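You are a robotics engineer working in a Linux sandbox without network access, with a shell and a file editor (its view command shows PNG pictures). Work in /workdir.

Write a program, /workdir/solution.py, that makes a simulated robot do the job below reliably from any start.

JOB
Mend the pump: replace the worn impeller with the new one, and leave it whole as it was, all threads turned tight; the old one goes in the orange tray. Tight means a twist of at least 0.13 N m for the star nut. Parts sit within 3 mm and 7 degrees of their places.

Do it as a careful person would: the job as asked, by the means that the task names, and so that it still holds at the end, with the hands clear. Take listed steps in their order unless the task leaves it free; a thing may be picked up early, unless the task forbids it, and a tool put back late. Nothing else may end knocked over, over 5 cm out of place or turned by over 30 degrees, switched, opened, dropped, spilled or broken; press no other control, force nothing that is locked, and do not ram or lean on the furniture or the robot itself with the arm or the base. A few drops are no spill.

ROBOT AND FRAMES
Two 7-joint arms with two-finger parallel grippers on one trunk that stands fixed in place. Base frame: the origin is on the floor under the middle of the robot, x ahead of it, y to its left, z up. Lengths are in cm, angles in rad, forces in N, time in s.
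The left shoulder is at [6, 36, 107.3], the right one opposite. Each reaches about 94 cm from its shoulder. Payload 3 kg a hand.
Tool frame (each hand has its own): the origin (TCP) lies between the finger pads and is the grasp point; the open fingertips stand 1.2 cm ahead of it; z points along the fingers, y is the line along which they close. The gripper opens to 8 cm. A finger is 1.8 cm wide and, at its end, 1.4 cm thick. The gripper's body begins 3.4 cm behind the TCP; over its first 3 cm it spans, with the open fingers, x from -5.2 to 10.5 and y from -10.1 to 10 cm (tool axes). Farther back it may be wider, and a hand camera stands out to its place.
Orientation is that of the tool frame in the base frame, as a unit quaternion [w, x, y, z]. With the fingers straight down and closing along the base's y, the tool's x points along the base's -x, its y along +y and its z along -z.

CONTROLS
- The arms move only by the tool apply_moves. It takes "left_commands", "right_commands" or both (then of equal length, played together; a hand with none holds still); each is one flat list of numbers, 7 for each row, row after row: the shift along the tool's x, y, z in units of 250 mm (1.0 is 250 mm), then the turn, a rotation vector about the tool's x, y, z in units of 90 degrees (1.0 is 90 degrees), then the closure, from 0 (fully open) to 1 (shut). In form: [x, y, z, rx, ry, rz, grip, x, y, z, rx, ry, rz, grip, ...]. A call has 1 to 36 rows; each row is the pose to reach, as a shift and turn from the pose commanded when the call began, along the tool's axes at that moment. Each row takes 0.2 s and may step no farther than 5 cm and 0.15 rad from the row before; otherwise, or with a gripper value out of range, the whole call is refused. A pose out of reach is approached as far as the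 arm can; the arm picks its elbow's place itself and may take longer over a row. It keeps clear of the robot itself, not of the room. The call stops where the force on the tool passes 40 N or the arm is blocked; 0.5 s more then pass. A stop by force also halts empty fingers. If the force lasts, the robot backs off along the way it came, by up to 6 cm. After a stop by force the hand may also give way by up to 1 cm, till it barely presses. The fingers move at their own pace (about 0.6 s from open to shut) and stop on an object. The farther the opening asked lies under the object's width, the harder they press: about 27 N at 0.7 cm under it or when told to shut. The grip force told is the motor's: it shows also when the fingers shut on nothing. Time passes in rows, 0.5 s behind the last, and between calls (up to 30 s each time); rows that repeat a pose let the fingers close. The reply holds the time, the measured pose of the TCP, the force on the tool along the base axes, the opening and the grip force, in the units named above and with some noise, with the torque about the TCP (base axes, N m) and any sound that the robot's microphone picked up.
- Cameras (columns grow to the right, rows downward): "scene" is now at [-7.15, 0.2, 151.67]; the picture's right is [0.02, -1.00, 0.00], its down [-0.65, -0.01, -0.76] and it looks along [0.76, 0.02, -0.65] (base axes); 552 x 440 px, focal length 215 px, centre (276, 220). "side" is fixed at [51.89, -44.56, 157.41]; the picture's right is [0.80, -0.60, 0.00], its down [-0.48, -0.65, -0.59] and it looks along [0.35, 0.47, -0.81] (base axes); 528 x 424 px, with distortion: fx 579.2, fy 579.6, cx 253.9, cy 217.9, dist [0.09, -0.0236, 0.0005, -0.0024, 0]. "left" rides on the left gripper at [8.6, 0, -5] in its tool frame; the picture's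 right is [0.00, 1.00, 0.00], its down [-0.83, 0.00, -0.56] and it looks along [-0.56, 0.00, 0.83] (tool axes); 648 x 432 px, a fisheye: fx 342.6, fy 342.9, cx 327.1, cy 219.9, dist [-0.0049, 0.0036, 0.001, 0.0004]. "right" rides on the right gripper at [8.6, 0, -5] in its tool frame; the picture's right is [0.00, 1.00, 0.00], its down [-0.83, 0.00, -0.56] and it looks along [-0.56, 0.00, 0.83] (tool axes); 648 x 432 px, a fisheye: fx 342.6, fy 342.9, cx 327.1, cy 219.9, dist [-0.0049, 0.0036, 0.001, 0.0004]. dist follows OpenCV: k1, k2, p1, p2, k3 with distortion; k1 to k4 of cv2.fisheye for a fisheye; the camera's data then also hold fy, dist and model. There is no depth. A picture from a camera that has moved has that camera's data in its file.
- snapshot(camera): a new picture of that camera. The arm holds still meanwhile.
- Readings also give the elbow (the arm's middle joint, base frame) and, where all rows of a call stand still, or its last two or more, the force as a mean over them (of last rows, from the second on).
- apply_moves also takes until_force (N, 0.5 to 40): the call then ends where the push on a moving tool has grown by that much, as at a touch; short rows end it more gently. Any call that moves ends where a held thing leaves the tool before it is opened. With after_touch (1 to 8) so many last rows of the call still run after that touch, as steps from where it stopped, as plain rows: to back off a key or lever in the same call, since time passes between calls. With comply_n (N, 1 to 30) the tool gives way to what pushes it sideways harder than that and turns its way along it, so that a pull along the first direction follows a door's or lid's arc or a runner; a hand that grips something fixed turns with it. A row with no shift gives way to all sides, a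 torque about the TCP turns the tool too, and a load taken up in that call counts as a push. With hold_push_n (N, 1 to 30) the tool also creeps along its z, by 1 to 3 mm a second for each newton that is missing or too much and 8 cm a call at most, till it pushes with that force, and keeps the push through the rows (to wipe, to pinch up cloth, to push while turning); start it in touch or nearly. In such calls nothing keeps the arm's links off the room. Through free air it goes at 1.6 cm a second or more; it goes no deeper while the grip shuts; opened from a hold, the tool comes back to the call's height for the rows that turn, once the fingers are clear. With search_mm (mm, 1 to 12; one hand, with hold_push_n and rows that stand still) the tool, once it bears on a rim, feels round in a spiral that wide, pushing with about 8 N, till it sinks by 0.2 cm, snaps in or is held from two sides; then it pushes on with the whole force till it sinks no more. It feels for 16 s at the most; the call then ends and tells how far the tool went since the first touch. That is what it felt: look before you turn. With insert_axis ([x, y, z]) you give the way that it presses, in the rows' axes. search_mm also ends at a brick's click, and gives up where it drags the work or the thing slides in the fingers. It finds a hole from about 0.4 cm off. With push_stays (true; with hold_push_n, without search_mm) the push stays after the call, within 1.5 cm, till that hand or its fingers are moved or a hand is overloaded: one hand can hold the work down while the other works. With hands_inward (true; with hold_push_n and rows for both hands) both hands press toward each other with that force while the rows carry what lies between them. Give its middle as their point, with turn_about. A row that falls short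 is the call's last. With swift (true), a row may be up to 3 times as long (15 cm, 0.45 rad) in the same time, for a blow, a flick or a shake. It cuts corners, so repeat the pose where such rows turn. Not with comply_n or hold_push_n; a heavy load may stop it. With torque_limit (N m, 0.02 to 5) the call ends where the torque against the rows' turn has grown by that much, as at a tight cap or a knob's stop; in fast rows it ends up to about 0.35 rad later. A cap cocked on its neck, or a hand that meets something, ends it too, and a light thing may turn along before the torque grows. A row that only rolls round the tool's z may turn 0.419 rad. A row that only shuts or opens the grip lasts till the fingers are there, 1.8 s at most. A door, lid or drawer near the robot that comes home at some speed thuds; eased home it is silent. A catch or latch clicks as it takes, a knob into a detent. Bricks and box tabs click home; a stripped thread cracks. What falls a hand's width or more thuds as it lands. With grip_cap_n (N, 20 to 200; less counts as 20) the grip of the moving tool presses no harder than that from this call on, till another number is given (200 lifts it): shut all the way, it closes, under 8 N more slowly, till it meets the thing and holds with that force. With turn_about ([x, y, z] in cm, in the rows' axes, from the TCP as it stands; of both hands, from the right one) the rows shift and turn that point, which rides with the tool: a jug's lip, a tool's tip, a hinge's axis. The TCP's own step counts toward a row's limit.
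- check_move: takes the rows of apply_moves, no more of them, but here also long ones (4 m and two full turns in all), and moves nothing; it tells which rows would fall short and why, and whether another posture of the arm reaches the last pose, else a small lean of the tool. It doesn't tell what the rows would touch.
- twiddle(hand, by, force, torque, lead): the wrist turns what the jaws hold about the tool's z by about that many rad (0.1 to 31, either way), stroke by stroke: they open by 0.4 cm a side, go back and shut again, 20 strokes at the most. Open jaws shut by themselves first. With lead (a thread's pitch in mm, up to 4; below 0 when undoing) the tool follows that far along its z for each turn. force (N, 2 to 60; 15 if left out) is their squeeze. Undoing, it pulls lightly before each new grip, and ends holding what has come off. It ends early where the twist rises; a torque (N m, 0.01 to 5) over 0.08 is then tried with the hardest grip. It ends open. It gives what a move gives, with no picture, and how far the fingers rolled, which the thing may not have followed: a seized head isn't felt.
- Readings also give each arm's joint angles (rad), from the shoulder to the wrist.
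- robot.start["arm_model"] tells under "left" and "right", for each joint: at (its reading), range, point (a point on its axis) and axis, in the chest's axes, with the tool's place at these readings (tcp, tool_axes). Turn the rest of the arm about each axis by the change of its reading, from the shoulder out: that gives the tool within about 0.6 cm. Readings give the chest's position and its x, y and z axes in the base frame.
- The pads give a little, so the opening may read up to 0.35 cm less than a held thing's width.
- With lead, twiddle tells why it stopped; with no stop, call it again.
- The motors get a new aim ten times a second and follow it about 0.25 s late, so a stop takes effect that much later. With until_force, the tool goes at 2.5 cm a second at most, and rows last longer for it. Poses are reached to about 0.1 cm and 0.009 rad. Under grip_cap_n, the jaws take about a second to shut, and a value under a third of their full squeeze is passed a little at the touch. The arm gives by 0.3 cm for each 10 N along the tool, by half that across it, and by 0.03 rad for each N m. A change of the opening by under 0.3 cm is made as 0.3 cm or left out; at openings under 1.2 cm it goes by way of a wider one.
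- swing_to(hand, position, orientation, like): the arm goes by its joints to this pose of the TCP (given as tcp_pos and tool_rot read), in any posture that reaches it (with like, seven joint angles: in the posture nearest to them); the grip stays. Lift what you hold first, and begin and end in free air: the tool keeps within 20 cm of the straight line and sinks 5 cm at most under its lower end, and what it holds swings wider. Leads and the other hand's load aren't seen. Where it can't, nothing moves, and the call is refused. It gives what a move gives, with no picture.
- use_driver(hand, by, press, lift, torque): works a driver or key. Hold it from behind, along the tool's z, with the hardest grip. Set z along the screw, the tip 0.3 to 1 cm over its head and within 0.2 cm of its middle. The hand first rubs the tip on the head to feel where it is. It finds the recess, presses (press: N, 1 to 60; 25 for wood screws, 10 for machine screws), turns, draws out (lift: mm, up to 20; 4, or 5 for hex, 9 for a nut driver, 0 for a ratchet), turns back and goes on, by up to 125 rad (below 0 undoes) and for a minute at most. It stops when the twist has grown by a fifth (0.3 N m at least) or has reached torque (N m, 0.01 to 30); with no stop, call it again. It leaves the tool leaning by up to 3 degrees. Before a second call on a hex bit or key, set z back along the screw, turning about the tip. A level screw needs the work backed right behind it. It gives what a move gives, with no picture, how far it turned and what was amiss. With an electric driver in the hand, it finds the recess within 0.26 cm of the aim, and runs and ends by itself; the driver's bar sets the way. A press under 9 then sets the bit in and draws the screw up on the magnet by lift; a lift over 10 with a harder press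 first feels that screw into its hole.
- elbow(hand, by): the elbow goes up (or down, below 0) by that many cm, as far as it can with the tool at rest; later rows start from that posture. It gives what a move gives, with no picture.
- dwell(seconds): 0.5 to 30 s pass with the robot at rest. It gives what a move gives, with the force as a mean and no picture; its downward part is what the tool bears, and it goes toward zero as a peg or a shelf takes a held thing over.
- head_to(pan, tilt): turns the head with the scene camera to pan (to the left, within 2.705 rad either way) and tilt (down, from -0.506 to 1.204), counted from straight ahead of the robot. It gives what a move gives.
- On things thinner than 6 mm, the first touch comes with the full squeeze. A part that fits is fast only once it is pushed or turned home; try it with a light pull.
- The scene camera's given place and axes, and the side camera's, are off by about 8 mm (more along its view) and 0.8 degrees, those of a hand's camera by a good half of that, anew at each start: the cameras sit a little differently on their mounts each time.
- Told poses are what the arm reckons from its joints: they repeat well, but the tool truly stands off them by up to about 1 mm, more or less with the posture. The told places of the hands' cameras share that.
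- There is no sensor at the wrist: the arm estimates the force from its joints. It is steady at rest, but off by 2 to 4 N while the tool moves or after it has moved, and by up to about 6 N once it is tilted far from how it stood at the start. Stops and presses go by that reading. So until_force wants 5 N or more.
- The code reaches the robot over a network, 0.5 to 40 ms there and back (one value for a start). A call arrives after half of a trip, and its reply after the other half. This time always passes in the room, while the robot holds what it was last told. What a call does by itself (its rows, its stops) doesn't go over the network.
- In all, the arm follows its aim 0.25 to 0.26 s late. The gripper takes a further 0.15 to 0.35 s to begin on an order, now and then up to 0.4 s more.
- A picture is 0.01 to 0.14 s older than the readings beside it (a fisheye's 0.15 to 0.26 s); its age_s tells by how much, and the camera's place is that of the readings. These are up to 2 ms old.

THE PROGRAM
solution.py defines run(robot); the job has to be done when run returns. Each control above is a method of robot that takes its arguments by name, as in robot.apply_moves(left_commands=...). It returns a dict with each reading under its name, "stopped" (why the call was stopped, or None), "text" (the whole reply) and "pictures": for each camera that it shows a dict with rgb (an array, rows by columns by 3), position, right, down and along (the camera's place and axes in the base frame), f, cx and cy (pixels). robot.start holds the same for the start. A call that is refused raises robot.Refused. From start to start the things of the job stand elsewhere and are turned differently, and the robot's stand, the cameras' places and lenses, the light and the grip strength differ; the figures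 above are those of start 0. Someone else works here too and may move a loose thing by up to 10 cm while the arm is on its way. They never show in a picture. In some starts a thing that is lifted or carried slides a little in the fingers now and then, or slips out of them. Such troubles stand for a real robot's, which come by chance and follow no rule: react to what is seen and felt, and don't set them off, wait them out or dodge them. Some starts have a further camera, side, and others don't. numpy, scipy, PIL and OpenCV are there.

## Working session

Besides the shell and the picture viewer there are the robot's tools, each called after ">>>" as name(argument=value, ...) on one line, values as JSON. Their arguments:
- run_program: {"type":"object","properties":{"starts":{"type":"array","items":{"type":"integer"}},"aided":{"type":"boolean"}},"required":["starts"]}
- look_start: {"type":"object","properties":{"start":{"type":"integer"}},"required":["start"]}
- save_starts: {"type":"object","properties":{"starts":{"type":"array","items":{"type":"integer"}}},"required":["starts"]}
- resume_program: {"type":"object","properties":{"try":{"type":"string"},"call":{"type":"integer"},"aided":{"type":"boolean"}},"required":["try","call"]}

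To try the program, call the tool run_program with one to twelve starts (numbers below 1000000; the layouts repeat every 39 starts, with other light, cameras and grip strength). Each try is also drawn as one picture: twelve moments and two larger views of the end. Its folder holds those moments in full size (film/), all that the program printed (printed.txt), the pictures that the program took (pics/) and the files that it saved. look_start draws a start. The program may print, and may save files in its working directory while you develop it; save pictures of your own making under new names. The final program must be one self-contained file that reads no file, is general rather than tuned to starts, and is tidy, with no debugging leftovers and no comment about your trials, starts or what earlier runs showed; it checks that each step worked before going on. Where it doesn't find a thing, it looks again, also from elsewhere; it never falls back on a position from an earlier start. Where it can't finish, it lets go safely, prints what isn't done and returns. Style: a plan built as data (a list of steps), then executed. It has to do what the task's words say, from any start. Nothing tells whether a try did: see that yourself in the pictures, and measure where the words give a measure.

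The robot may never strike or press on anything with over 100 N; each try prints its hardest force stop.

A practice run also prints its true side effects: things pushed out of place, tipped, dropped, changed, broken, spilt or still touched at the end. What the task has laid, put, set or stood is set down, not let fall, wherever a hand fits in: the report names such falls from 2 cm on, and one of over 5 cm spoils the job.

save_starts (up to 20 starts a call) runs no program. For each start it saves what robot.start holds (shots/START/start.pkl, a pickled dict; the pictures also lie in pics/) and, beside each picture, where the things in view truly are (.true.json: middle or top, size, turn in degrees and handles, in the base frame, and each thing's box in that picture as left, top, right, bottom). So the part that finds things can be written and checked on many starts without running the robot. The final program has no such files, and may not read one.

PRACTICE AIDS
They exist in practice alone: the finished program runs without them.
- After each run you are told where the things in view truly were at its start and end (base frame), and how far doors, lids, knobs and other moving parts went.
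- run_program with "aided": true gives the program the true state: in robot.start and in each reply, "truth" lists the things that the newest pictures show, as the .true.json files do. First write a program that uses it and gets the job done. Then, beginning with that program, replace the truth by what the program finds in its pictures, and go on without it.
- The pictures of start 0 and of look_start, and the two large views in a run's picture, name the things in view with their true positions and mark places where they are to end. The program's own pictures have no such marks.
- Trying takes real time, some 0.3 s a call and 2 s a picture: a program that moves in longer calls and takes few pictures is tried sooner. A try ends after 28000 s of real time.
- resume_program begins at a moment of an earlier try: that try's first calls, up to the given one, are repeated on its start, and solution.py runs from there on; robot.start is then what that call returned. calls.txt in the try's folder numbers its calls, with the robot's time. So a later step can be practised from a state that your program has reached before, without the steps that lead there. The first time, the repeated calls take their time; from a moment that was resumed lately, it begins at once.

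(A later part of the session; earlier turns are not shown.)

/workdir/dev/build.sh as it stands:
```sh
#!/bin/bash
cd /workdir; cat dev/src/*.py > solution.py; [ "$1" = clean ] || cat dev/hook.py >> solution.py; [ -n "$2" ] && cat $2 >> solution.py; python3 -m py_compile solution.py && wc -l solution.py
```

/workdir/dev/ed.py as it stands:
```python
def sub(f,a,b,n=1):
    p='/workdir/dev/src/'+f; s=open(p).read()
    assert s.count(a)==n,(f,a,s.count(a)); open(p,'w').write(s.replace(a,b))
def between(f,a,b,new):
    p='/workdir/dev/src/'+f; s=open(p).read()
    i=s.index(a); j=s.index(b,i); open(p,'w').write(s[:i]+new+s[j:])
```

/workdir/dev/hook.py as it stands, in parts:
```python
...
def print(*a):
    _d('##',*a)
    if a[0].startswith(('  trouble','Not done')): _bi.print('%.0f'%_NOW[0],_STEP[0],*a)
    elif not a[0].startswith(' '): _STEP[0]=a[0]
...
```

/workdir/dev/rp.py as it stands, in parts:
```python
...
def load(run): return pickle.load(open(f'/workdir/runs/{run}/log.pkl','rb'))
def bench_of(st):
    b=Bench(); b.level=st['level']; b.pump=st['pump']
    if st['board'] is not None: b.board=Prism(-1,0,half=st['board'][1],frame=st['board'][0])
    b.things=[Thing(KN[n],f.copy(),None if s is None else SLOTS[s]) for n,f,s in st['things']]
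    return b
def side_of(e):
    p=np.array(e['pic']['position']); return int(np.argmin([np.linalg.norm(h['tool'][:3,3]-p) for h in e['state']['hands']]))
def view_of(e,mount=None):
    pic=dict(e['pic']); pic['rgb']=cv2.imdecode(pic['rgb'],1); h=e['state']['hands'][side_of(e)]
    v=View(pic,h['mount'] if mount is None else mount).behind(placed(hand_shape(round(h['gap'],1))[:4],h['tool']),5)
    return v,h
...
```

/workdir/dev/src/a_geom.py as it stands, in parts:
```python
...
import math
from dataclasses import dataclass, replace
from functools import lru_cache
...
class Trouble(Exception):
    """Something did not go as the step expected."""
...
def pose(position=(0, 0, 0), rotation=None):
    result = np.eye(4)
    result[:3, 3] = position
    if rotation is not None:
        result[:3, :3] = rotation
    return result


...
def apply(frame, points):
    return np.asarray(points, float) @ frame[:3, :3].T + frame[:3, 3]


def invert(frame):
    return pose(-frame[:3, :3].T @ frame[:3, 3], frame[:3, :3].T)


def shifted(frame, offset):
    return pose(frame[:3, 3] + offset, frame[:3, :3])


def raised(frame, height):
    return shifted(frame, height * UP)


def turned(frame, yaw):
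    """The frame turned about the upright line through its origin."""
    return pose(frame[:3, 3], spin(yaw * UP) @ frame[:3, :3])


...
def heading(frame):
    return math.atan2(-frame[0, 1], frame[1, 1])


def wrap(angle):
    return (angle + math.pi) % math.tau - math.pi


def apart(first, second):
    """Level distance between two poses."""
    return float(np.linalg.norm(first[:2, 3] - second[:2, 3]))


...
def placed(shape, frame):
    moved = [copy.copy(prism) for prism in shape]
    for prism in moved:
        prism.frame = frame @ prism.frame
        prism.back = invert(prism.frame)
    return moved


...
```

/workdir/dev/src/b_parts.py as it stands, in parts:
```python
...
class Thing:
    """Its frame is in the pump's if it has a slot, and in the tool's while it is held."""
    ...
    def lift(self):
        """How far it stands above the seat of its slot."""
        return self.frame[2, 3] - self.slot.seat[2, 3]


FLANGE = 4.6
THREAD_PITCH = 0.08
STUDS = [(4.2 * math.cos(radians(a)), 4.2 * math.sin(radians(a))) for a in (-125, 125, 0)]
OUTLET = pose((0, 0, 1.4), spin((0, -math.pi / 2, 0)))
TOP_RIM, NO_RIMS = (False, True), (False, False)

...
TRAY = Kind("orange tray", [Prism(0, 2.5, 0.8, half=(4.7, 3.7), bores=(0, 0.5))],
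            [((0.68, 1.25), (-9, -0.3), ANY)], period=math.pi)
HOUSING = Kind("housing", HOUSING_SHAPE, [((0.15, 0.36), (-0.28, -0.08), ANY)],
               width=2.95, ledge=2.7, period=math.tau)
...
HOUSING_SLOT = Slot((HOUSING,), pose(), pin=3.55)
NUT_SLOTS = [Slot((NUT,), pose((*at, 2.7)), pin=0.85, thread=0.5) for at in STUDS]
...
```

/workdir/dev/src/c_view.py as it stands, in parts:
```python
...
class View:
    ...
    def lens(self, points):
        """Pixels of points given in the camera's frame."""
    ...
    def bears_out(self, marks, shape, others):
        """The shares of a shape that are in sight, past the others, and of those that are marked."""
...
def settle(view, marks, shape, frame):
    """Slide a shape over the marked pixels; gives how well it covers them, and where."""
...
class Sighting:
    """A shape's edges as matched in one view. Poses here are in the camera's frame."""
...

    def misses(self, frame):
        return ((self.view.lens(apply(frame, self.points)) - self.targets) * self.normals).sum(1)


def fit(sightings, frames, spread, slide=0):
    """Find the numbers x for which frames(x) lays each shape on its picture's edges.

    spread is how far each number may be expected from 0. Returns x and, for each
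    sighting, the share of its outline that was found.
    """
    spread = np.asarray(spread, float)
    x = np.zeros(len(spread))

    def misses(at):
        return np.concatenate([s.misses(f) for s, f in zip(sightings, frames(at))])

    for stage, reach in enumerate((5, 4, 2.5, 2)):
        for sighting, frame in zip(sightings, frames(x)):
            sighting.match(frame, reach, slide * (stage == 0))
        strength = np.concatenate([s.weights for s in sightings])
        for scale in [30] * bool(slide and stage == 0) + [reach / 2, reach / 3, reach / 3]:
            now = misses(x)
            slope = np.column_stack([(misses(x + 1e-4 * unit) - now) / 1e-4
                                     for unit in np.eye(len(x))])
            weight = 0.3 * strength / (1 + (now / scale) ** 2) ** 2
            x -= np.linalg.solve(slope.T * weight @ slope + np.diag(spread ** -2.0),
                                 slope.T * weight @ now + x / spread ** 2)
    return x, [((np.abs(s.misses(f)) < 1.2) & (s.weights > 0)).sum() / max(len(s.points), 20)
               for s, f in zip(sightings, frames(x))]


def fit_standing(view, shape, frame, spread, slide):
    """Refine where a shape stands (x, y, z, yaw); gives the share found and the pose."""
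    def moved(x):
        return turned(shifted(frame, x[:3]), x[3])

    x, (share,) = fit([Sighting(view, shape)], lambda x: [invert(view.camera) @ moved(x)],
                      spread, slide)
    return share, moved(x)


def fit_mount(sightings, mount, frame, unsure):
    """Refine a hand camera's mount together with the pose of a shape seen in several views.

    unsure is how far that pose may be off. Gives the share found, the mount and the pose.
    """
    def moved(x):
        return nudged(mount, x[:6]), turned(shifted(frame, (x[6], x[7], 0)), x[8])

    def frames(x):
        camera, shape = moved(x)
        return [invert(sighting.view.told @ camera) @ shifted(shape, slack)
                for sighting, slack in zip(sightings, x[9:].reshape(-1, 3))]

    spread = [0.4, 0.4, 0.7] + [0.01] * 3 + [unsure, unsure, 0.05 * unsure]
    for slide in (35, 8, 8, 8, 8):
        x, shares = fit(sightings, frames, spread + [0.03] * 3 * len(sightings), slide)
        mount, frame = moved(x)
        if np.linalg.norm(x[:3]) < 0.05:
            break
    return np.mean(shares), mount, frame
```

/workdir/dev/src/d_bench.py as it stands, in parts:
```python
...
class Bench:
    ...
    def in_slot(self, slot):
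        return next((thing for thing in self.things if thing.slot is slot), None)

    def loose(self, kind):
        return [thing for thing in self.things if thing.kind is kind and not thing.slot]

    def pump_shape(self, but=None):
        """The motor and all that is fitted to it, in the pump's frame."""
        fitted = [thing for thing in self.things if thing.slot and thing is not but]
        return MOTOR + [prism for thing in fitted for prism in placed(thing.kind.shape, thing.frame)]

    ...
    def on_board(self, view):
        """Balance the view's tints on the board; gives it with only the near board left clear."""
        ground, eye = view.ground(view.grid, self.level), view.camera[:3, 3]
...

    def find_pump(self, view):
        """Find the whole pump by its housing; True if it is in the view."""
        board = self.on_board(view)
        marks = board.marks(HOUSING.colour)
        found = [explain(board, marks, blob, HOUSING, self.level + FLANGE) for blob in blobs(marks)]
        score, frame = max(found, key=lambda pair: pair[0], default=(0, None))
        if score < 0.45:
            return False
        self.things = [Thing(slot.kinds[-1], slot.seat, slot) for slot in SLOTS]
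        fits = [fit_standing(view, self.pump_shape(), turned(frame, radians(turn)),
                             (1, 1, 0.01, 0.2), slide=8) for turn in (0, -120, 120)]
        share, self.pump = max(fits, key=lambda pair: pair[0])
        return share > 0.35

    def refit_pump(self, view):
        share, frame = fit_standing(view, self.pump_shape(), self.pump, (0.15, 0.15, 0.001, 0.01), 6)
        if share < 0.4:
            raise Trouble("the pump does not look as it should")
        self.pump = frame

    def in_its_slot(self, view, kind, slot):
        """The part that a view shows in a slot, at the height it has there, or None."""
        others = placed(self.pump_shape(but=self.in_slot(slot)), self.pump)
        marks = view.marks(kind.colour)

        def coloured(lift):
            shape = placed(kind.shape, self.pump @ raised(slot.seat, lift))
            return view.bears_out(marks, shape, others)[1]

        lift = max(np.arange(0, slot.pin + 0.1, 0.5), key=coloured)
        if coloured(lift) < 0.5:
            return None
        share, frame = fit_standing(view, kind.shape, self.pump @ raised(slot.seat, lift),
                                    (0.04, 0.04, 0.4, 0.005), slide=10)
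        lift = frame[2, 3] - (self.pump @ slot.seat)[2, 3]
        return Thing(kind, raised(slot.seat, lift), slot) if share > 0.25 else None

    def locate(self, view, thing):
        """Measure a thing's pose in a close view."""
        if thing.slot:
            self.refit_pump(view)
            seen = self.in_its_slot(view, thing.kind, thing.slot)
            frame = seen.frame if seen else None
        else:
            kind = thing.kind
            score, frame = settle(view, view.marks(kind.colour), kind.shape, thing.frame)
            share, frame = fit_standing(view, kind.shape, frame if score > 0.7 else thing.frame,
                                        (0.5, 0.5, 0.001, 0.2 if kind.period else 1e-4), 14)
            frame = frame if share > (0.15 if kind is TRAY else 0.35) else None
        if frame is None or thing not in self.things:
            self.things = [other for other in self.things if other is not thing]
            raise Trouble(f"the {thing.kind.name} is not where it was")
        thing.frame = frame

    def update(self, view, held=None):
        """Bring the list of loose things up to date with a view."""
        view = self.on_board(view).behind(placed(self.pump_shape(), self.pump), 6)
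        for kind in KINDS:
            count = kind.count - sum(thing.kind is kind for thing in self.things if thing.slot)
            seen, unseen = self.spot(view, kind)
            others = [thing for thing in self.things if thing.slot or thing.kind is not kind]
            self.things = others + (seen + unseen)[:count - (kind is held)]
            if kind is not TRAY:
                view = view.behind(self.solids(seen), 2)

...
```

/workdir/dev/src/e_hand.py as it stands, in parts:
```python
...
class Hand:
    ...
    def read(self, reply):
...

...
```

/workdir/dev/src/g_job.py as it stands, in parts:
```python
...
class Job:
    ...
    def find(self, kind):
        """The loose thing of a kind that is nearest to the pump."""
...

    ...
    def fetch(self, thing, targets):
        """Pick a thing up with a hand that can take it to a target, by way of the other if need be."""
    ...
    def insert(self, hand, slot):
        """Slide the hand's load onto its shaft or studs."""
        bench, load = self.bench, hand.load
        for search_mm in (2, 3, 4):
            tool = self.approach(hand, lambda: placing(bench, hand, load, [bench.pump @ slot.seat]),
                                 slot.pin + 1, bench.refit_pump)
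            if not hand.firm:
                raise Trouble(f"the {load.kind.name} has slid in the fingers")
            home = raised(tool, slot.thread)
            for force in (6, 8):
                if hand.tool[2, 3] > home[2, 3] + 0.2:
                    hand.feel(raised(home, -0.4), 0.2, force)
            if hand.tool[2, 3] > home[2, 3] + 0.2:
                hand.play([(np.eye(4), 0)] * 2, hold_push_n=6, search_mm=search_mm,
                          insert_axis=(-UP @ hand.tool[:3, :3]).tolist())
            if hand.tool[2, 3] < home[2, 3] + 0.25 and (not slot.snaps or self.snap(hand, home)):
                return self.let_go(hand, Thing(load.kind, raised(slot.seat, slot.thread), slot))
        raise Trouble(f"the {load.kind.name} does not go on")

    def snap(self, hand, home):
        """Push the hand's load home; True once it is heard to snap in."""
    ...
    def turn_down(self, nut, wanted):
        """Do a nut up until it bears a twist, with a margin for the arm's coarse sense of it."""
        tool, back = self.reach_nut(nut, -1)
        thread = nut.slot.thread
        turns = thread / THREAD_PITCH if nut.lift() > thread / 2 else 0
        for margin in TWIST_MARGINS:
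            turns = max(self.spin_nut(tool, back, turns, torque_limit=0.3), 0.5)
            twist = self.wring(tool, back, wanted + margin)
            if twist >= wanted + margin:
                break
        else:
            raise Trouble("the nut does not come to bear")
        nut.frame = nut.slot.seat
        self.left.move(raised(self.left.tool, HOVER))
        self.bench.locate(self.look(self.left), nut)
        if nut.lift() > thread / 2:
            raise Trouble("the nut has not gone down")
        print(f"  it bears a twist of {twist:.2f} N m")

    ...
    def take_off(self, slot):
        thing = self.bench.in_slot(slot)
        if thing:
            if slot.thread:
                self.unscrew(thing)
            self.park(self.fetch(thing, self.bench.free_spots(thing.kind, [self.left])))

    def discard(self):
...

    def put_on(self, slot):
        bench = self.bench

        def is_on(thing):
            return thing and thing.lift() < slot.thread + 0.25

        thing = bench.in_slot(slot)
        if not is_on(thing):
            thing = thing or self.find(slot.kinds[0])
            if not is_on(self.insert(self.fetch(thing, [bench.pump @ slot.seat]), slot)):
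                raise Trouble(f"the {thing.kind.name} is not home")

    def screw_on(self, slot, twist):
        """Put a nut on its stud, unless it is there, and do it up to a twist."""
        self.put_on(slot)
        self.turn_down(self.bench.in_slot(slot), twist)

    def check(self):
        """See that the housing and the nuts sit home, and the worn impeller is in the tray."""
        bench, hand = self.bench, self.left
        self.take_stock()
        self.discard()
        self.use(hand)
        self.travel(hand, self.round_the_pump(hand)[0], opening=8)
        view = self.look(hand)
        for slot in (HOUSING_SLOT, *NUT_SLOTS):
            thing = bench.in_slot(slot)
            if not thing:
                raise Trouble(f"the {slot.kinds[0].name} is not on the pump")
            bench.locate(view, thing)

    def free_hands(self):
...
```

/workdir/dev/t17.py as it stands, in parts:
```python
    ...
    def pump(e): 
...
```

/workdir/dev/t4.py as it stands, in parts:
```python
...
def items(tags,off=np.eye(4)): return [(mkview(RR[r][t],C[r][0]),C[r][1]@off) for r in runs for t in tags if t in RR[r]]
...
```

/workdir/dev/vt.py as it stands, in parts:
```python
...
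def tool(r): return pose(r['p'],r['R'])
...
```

View /workdir/dev/o.png

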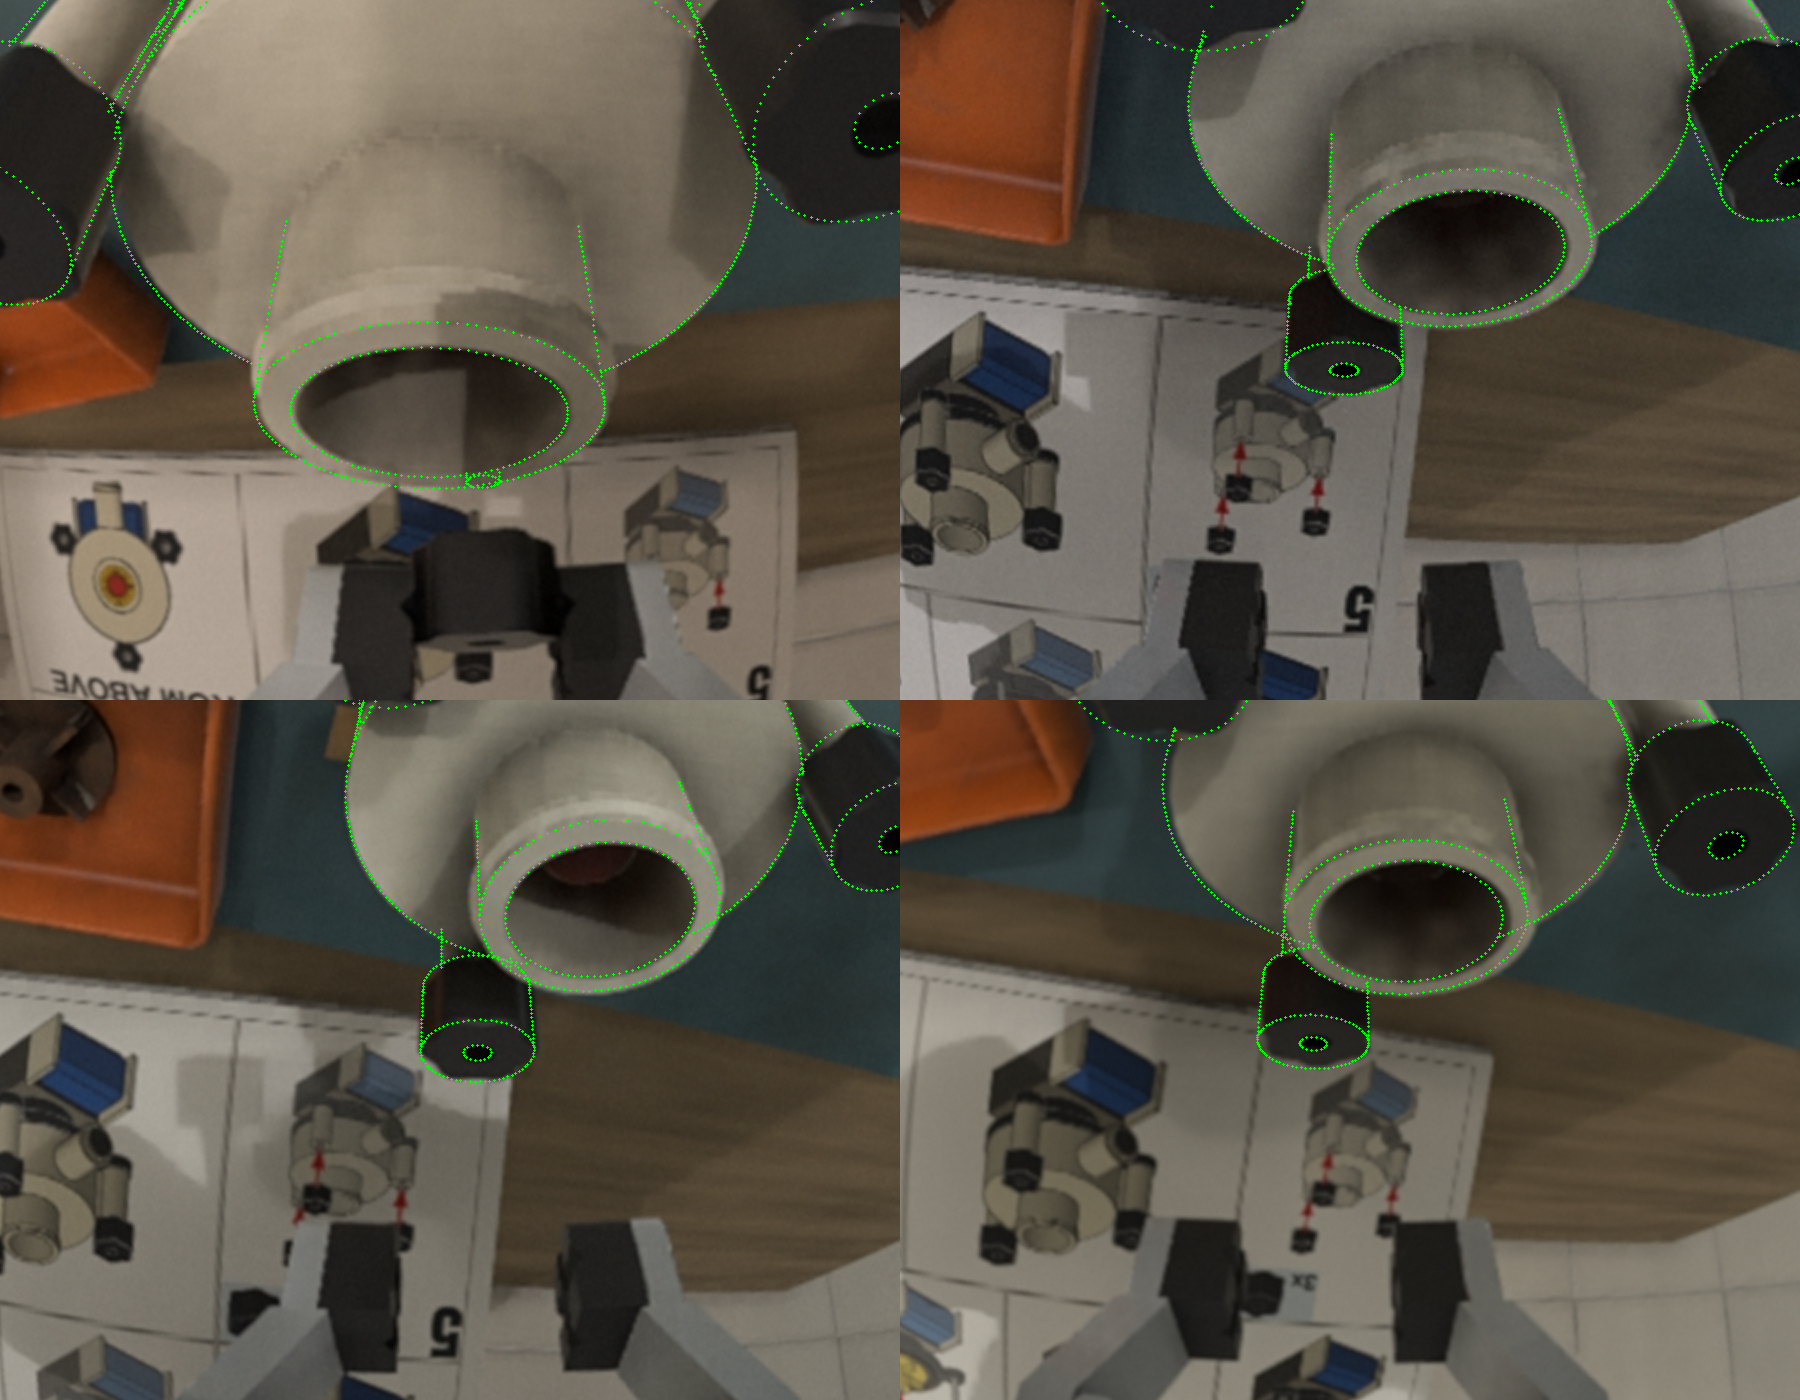

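```bash
cd /workdir && cp -r dev/src dev/src_018 && python3 - <<'E'
exec(open('dev/ed.py').read())
sub('c_view.py','''    def misses(self, frame):
        return ((self.view.lens(apply(frame, self.points)) - self.targets) * self.normals).sum(1)
''','''    def misses(self, frame):
        return ((self.view.lens(apply(frame, self.points)) - self.targets) * self.normals).sum(1)

    def share(self, frame):
        """The share of the outline that lies on an edge of the picture."""
        pixels_per_cm = self.view.focal[0] / np.linalg.norm(apply(frame, self.points), axis=1)
        near = np.abs(self.misses(frame)) < np.maximum(0.035 * pixels_per_cm, 1.2)
        return (near & (self.weights > 0)).sum() / max(len(self.points), 20)
''')
sub('c_view.py','''    return x, [((np.abs(s.misses(f)) < 1.2) & (s.weights > 0)).sum() / max(len(s.points), 20)
               for s, f in zip(sightings, frames(x))]
''','''    return x, [sighting.share(frame) for sighting, frame in zip(sightings, frames(x))]
''')
between('c_view.py','def fit_standing','def fit_mount','''def fit_standing(view, shape, guesses, spread, slide=0):
    """Refine where a shape stands (x, y, z, yaw), from guess after guess until it fits well.

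    Gives the best share found, and the pose.
    """
    sighting, fits = Sighting(view, shape), []
    for guess in guesses:
        def moved(x):
            return turned(shifted(guess, x[:3]), x[3])

        x, (share,) = fit([sighting], lambda x: [invert(view.camera) @ moved(x)], spread, slide)
        fits.append((share, moved(x)))
        if share > 0.75:
            break
    return max(fits, key=lambda found: found[0])


def swivelled(frame, degrees=(0, 3, -3, 6, -6, 9, -9, 13, -13)):
    return [turned(frame, radians(angle)) for angle in degrees]


''')
sub('d_bench.py','''        fits = [fit_standing(view, self.pump_shape(), turned(frame, radians(turn)),
                             (1, 1, 0.01, 0.2), slide=8) for turn in (0, -120, 120)]
        share, self.pump = max(fits, key=lambda pair: pair[0])
''','''        share, self.pump = fit_standing(view, self.pump_shape(), swivelled(frame, (0, -120, 120)),
                                        (1, 1, 0.01, 0.2), slide=8)
''')
between('d_bench.py','    def refit_pump','    def update','''    def refit_pump(self, view):
        """Follow the pump, which is free to shift a little on the board."""
        shape = self.pump_shape()
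        share, frame = fit_standing(view, shape, [self.pump], (0.15, 0.15, 0.001, 0.01), slide=6)
        if share < 0.5:
            share, frame = fit_standing(view, shape, swivelled(self.pump), (1, 1, 0.001, 0.1), 30)
        if share < 0.5:
            raise Trouble("the pump does not look as it should")
        self.pump = frame

    def in_its_slot(self, view, kind, slot, expected=0.0):
        """The part that a view shows in a slot, as it sits there, or None."""
        others = placed(self.pump_shape(but=self.in_slot(slot)), self.pump)
        seat, marks = self.pump @ slot.seat, view.marks(kind.colour)
        lifts = sorted(np.arange(0, slot.pin + 0.1, 0.25), key=lambda lift: abs(lift - expected))
        guesses = [raised(seat, lift) for lift in lifts]
        guesses = [guess for guess in guesses
                   if view.bears_out(marks, placed(kind.shape, guess), others)[1] > 0.5]
        if not guesses:
            return None
        share, frame = fit_standing(view, kind.shape, guesses, (0.04, 0.04, 0.3, 0.005))
        if kind.period and share < 0.6:
            share, frame = fit_standing(view, kind.shape, swivelled(frame), (1, 1, 0.4, 0.2), 30)
            frame = invert(self.pump) @ frame
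        else:
            frame = raised(slot.seat, frame[2, 3] - seat[2, 3])
        return Thing(kind, frame, slot) if share > 0.25 else None

    def locate(self, view, thing):
        """Measure a thing's pose in a close view; one that is not found there is forgotten."""
        kind, frame = thing.kind, None
        if thing.slot:
            with suppress(Trouble):
                self.refit_pump(view)
                seen = self.in_its_slot(view, kind, thing.slot, thing.lift())
                frame = seen and seen.frame
        else:
            score, guess = settle(view, view.marks(kind.colour), kind.shape, thing.frame)
            guess = guess if score > 0.7 else thing.frame
            share, frame = fit_standing(view, kind.shape, swivelled(guess) if kind.period else [guess],
                                        (0.5, 0.5, 0.001, 0.2 if kind.period else 1e-4), 14)
            frame = frame if share > (0.15 if kind is TRAY else 0.35) else None
        if frame is None or thing not in self.things:
            self.things = [other for other in self.things if other is not thing]
            raise Trouble(f"the {kind.name} is not as it should be")
        thing.frame = frame

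''')
sub('a_geom.py','from dataclasses','from contextlib import suppress\nfrom dataclasses')
sub('b_parts.py','''        return self.frame[2, 3] - self.slot.seat[2, 3]
''','''        return self.frame[2, 3] - self.slot.seat[2, 3]

    def is_on(self, lift=0.25):
        """Whether it sits in its slot within 3 mm and 7 degrees, and no higher than that."""
        seat = self.slot.seat
        return (self.lift() < lift and apart(self.frame, seat) < 0.3
                and abs(wrap(heading(self.frame) - heading(seat))) < radians(7))
''')
between('g_job.py','    def put_on','    def screw_on','''    def put_on(self, slot):
        bench, lift = self.bench, slot.thread + 0.25
        thing = bench.in_slot(slot)
        if not (thing and thing.is_on(lift)):
            thing = thing or self.find(slot.kinds[0])
            if not self.insert(self.fetch(thing, [bench.pump @ slot.seat]), slot).is_on(lift):
                raise Trouble(f"the {thing.kind.name} is not home")

''')
sub('g_job.py','''            if hand.tool[2, 3] < home[2, 3] + 0.25 and (not slot.snaps or self.snap(hand, home)):
''','''            down = hand.tool[2, 3] < home[2, 3] + 0.25 and apart(hand.tool, home) < 0.42
            if down and (not slot.snaps or self.snap(hand, home)):
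''')
E
python3 - <<'E'
# lateral/height at acceptance in past runs
exec(open('/workdir/dev/rp.py').read())
rows={}
for f in sorted(glob.glob('/workdir/runs/01[78]_*/log.pkl')):
    run=f.split('/')[-2]; L=load(run)['log']; ld=None
    for i,e in enumerate(L):
        if e['name']=='snapshot' and 'state' in e:
            h=e['state']['hands'][side_of(e)]; ld=(h['load'],side_of(e),i) if h['load'] else None
        elif ld and e['name']=='apply_moves' and e['step'][:4] in('put ','pres','scre') and 'tray' not in e['step']:
            s=('left','right')[ld[1]]
            if s+'_commands' in e['kw'] and e['kw'][s+'_commands'][-1]<0.9:
                # opening
                hov=[x for x in L[ld[2]+1:i] if x['name']=='apply_moves' and 'until_force' not in x['kw'] and 'search_mm' not in x['kw']]
                ends=[x for x in L[ld[2]+1:i] if x['name']=='apply_moves' and x['kw'].get('until_force',0)<20]
                if hov and ends:
                    a=np.array(hov[-1][s+'_tcp_pos']); b=np.array(ends[-1][s+'_tcp_pos'])
                    k=ld[0][0]; pin={'housing':3.55,'keeper':.55,'star nut':.35}.get(k,2.55)
                    rows.setdefault(k,[]).append((round(np.linalg.norm((a-b)[:2]),2),round(b[2]-(a[2]-pin-1),2)))
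                ld=None
for k,r in rows.items():
    r=np.array(r); print(k,len(r),'lateral',np.sort(r[:,0])[-6:],'height',np.sort(r[:,1])[[0,1,len(r)//2,-4,-3,-2,-1]])
E
```

```text
new impeller 19 lateral [0.07 0.07 0.07 0.07 0.08 0.1 ] height [-0.16 -0.08 -0.02  0.07  0.07  0.08  0.08]
keeper 21 lateral [0.12 0.13 0.13 0.18 0.19 0.23] height [-1.67 -1.63  0.1   0.13  0.16  0.17  0.21]
housing 21 lateral [0.08 0.09 0.09 0.12 0.21 0.52] height [-0.12 -0.04  0.02  0.07  0.13  0.16  1.9 ]
star nut 67 lateral [0.14 0.15 0.18 0.18 0.19 0.35] height [-1.82 -1.76 -0.06  0.1   0.14  0.18  0.19]
```

```bash
cd /workdir && cat > dev/t24.py <<'E'
exec(open('/workdir/dev/rp.py').read())
D=[d for d in pickle.load(open('/tmp/slots.pkl','rb')) if d[0]!='017_start57']
part=int(sys.argv[1]); errs={}; t0=time.time()
for run,i,j,lift,e in D[part::2]:
    v,h=view_of(e); b=bench_of(e['state']); t=b.things[j]; b.on_board(v)
    try: b.locate(v,t); err=t.lift()-lift
    except Trouble as x: err=9
    errs.setdefault(t.kind.name,[]).append(err)
    if abs(err)>0.13: print(run,i+1,t.kind.name,'true %.1f err %.2f'%(lift,err),flush=True)
for k,e in errs.items(): print(k,len(e),np.round(np.percentile(e,[0,5,50,95,100]),2))
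print(time.time()-t0)
E
python3 dev/t24.py 0 & python3 dev/t24.py 1; wait
python3 - <<'E'
exec(open('/workdir/dev/rp.py').read())
L=load('018_start67')['log']
e=L[333]; v,h=view_of(e); b=bench_of(e['state']); b.on_board(v); t=b.loose(HOUSING)[0]; print(math.degrees(heading(t.frame)),t.frame[:3,3]); b.locate(v,t); print(math.degrees(heading(t.frame)),t.frame[:3,3], 'pump',math.degrees(heading(b.pump)))
e=L[347]; v,h=view_of(e); b=bench_of(e['state']); b.on_board(v); t=b.in_slot(HOUSING_SLOT); p=b.pump.copy()
try: b.locate(v,t); print('located',t.frame[:3,3],math.degrees(heading(t.frame)),t.is_on(), 'pump moved',b.pump[:3,3]-p[:3,3],math.degrees(heading(b.pump)-heading(p)))
except Trouble as x: print(x)
b.pump=p
s=b.in_its_slot(v,HOUSING,HOUSING_SLOT); print(s.frame[:3,3],math.degrees(heading(s.frame)),s.is_on())
E
```

```text
017_start42 138 star nut true 0.5 err -0.14
017_start64 385 star nut true 0.3 err -0.16
018_start50 380 star nut true 0.5 err -0.15
star nut 200 [-0.16 -0.1  -0.03  0.03  0.06]
housing 18 [-0.04 -0.03 -0.    0.02  0.03]
keeper 20 [-0.06 -0.06 -0.03 -0.   -0.  ]
new impeller 18 [-0.06 -0.05 -0.    0.03  0.1 ]
worn impeller 21 [-0.05 -0.04 -0.01  0.01  0.05]
331.5218286514282
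018_start67 348 housing true 0.3 err 9.00
star nut 200 [-0.15 -0.09 -0.03  0.02  0.06]
worn impeller 23 [-0.06 -0.04 -0.01  0.01  0.02]
new impeller 18 [-0.04 -0.03  0.    0.03  0.03]
housing 19 [-0.01 -0.01  0.    0.94  9.  ]
keeper 17 [-0.05 -0.05 -0.03 -0.01 -0.01]
340.93109011650085
12.0 [77.67971511 21.58109879 75.15      ]
6.803527388490207 [77.75126355 21.5507054  75.14995994] pump 0.11623366082505227
the housing is not as it should be
[-0.17887039  0.31078288  2.36162519] -13.20796352343987 False
```

```bash
cd /workdir && python3 - <<'E'
exec(open('dev/ed.py').read())
between('d_bench.py','''        if kind.period and share < 0.6:''','''    def locate''','''        frame = raised(seat, frame[2, 3] - seat[2, 3])
        if kind.period and share < 0.6:
            share, frame = fit_standing(view, kind.shape, swivelled(guesses[0]), (1, 1, 0.4, 0.2), 30)
        return Thing(kind, invert(self.pump) @ frame, slot) if share > 0.25 else None

''')
sub('g_job.py','''        if nut.lift() > thread / 2:
            raise Trouble("the nut has not gone down")''','''        if not nut.is_on():
            raise Trouble("the nut has not gone down")''')
sub('g_job.py','''            if not thing:
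                raise Trouble(f"the {slot.kinds[0].name} is not on the pump")
            bench.locate(view, thing)
''','''            if thing:
                bench.locate(view, thing)
            if not (thing and thing.is_on()):
                raise Trouble(f"the {slot.kinds[0].name} does not sit home")
''')
E
python3 - <<'E'
exec(open('/workdir/dev/rp.py').read())
L=load('018_start67')['log']
e=L[347]; v,h=view_of(e); b=bench_of(e['state']); b.on_board(v); t=b.in_slot(HOUSING_SLOT); p=b.pump.copy()
b.things.remove(t)
s=b.in_its_slot(v,HOUSING,HOUSING_SLOT); print(s.frame[:3,3],math.degrees(heading(s.frame)),s.is_on())
b.things.append(s)
b.locate(v,s); print('located',s.frame[:3,3],math.degrees(heading(s.frame)),s.is_on(), 'pump moved',b.pump[:3,3]-p[:3,3],math.degrees(heading(b.pump)-heading(p)))
# the check views
for f in sorted(glob.glob('/workdir/runs/018_*/log.pkl')):
    run=f.split('/')[-2]; L=load(run)['log']
    es=[e for e in L if e['name']=='snapshot' and e['step'].startswith('check')]
    if not es: continue
    e=es[-1]; v,h=view_of(e); b=bench_of(e['state']); b.on_board(v); out=[]
    for slot in (HOUSING_SLOT,*NUT_SLOTS):
        t=b.in_slot(slot)
        try: b.locate(v,t); out.append('%.2f'%t.lift())
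        except Trouble as x: out.append(str(x))
    print(run,out,[x['foot_top_z'][1] for x in e['truth'] if x['name'] in('star nut','pump housing')])
E
```

```text
[0.02503564 0.47241006 0.19977576] -7.028728299650414 False
located [0.02326401 0.4752761  0.19976874] -7.015254268521743 False pump moved [ 9.13165447e-04 -5.93507885e-03 -1.23005007e-05] -0.044387623805097434
018_start41 ['-0.00', '0.04', '-0.03', '-0.03'] [84.4, 83.8, 83.8, 83.8]
018_start42 ['0.02', '0.02', '-0.05', '-0.04'] [84.4, 83.8, 83.8, 83.8]
018_start46 ['0.02', '-0.01', '-0.01', '-0.03'] [84.4, 83.8, 83.8, 83.8]
018_start50 ['-0.01', '0.03', '-0.01', '-0.05'] [84.4, 83.8, 83.8, 83.8]
018_start51 ['0.02', '0.07', '0.03', '-0.01'] [84.4, 83.8, 83.8, 83.8]
018_start56 ['0.01', '-0.00', '-0.01', '-0.03'] [84.4, 83.8, 83.8, 83.8]
018_start57 ['-0.00', '-0.02', '-0.05', '-0.05'] [84.4, 83.8, 83.8, 83.8]
018_start60 ['0.02', '-0.04', '-0.04', '-0.03'] [84.4, 83.8, 83.8, 83.8]
018_start62 ['-0.04', '-0.03', '-0.07', '-0.07'] [84.4, 83.8, 83.8, 83.8]
```

```bash
cd /workdir && dev/build.sh
```

```text
1531 solution.py
```

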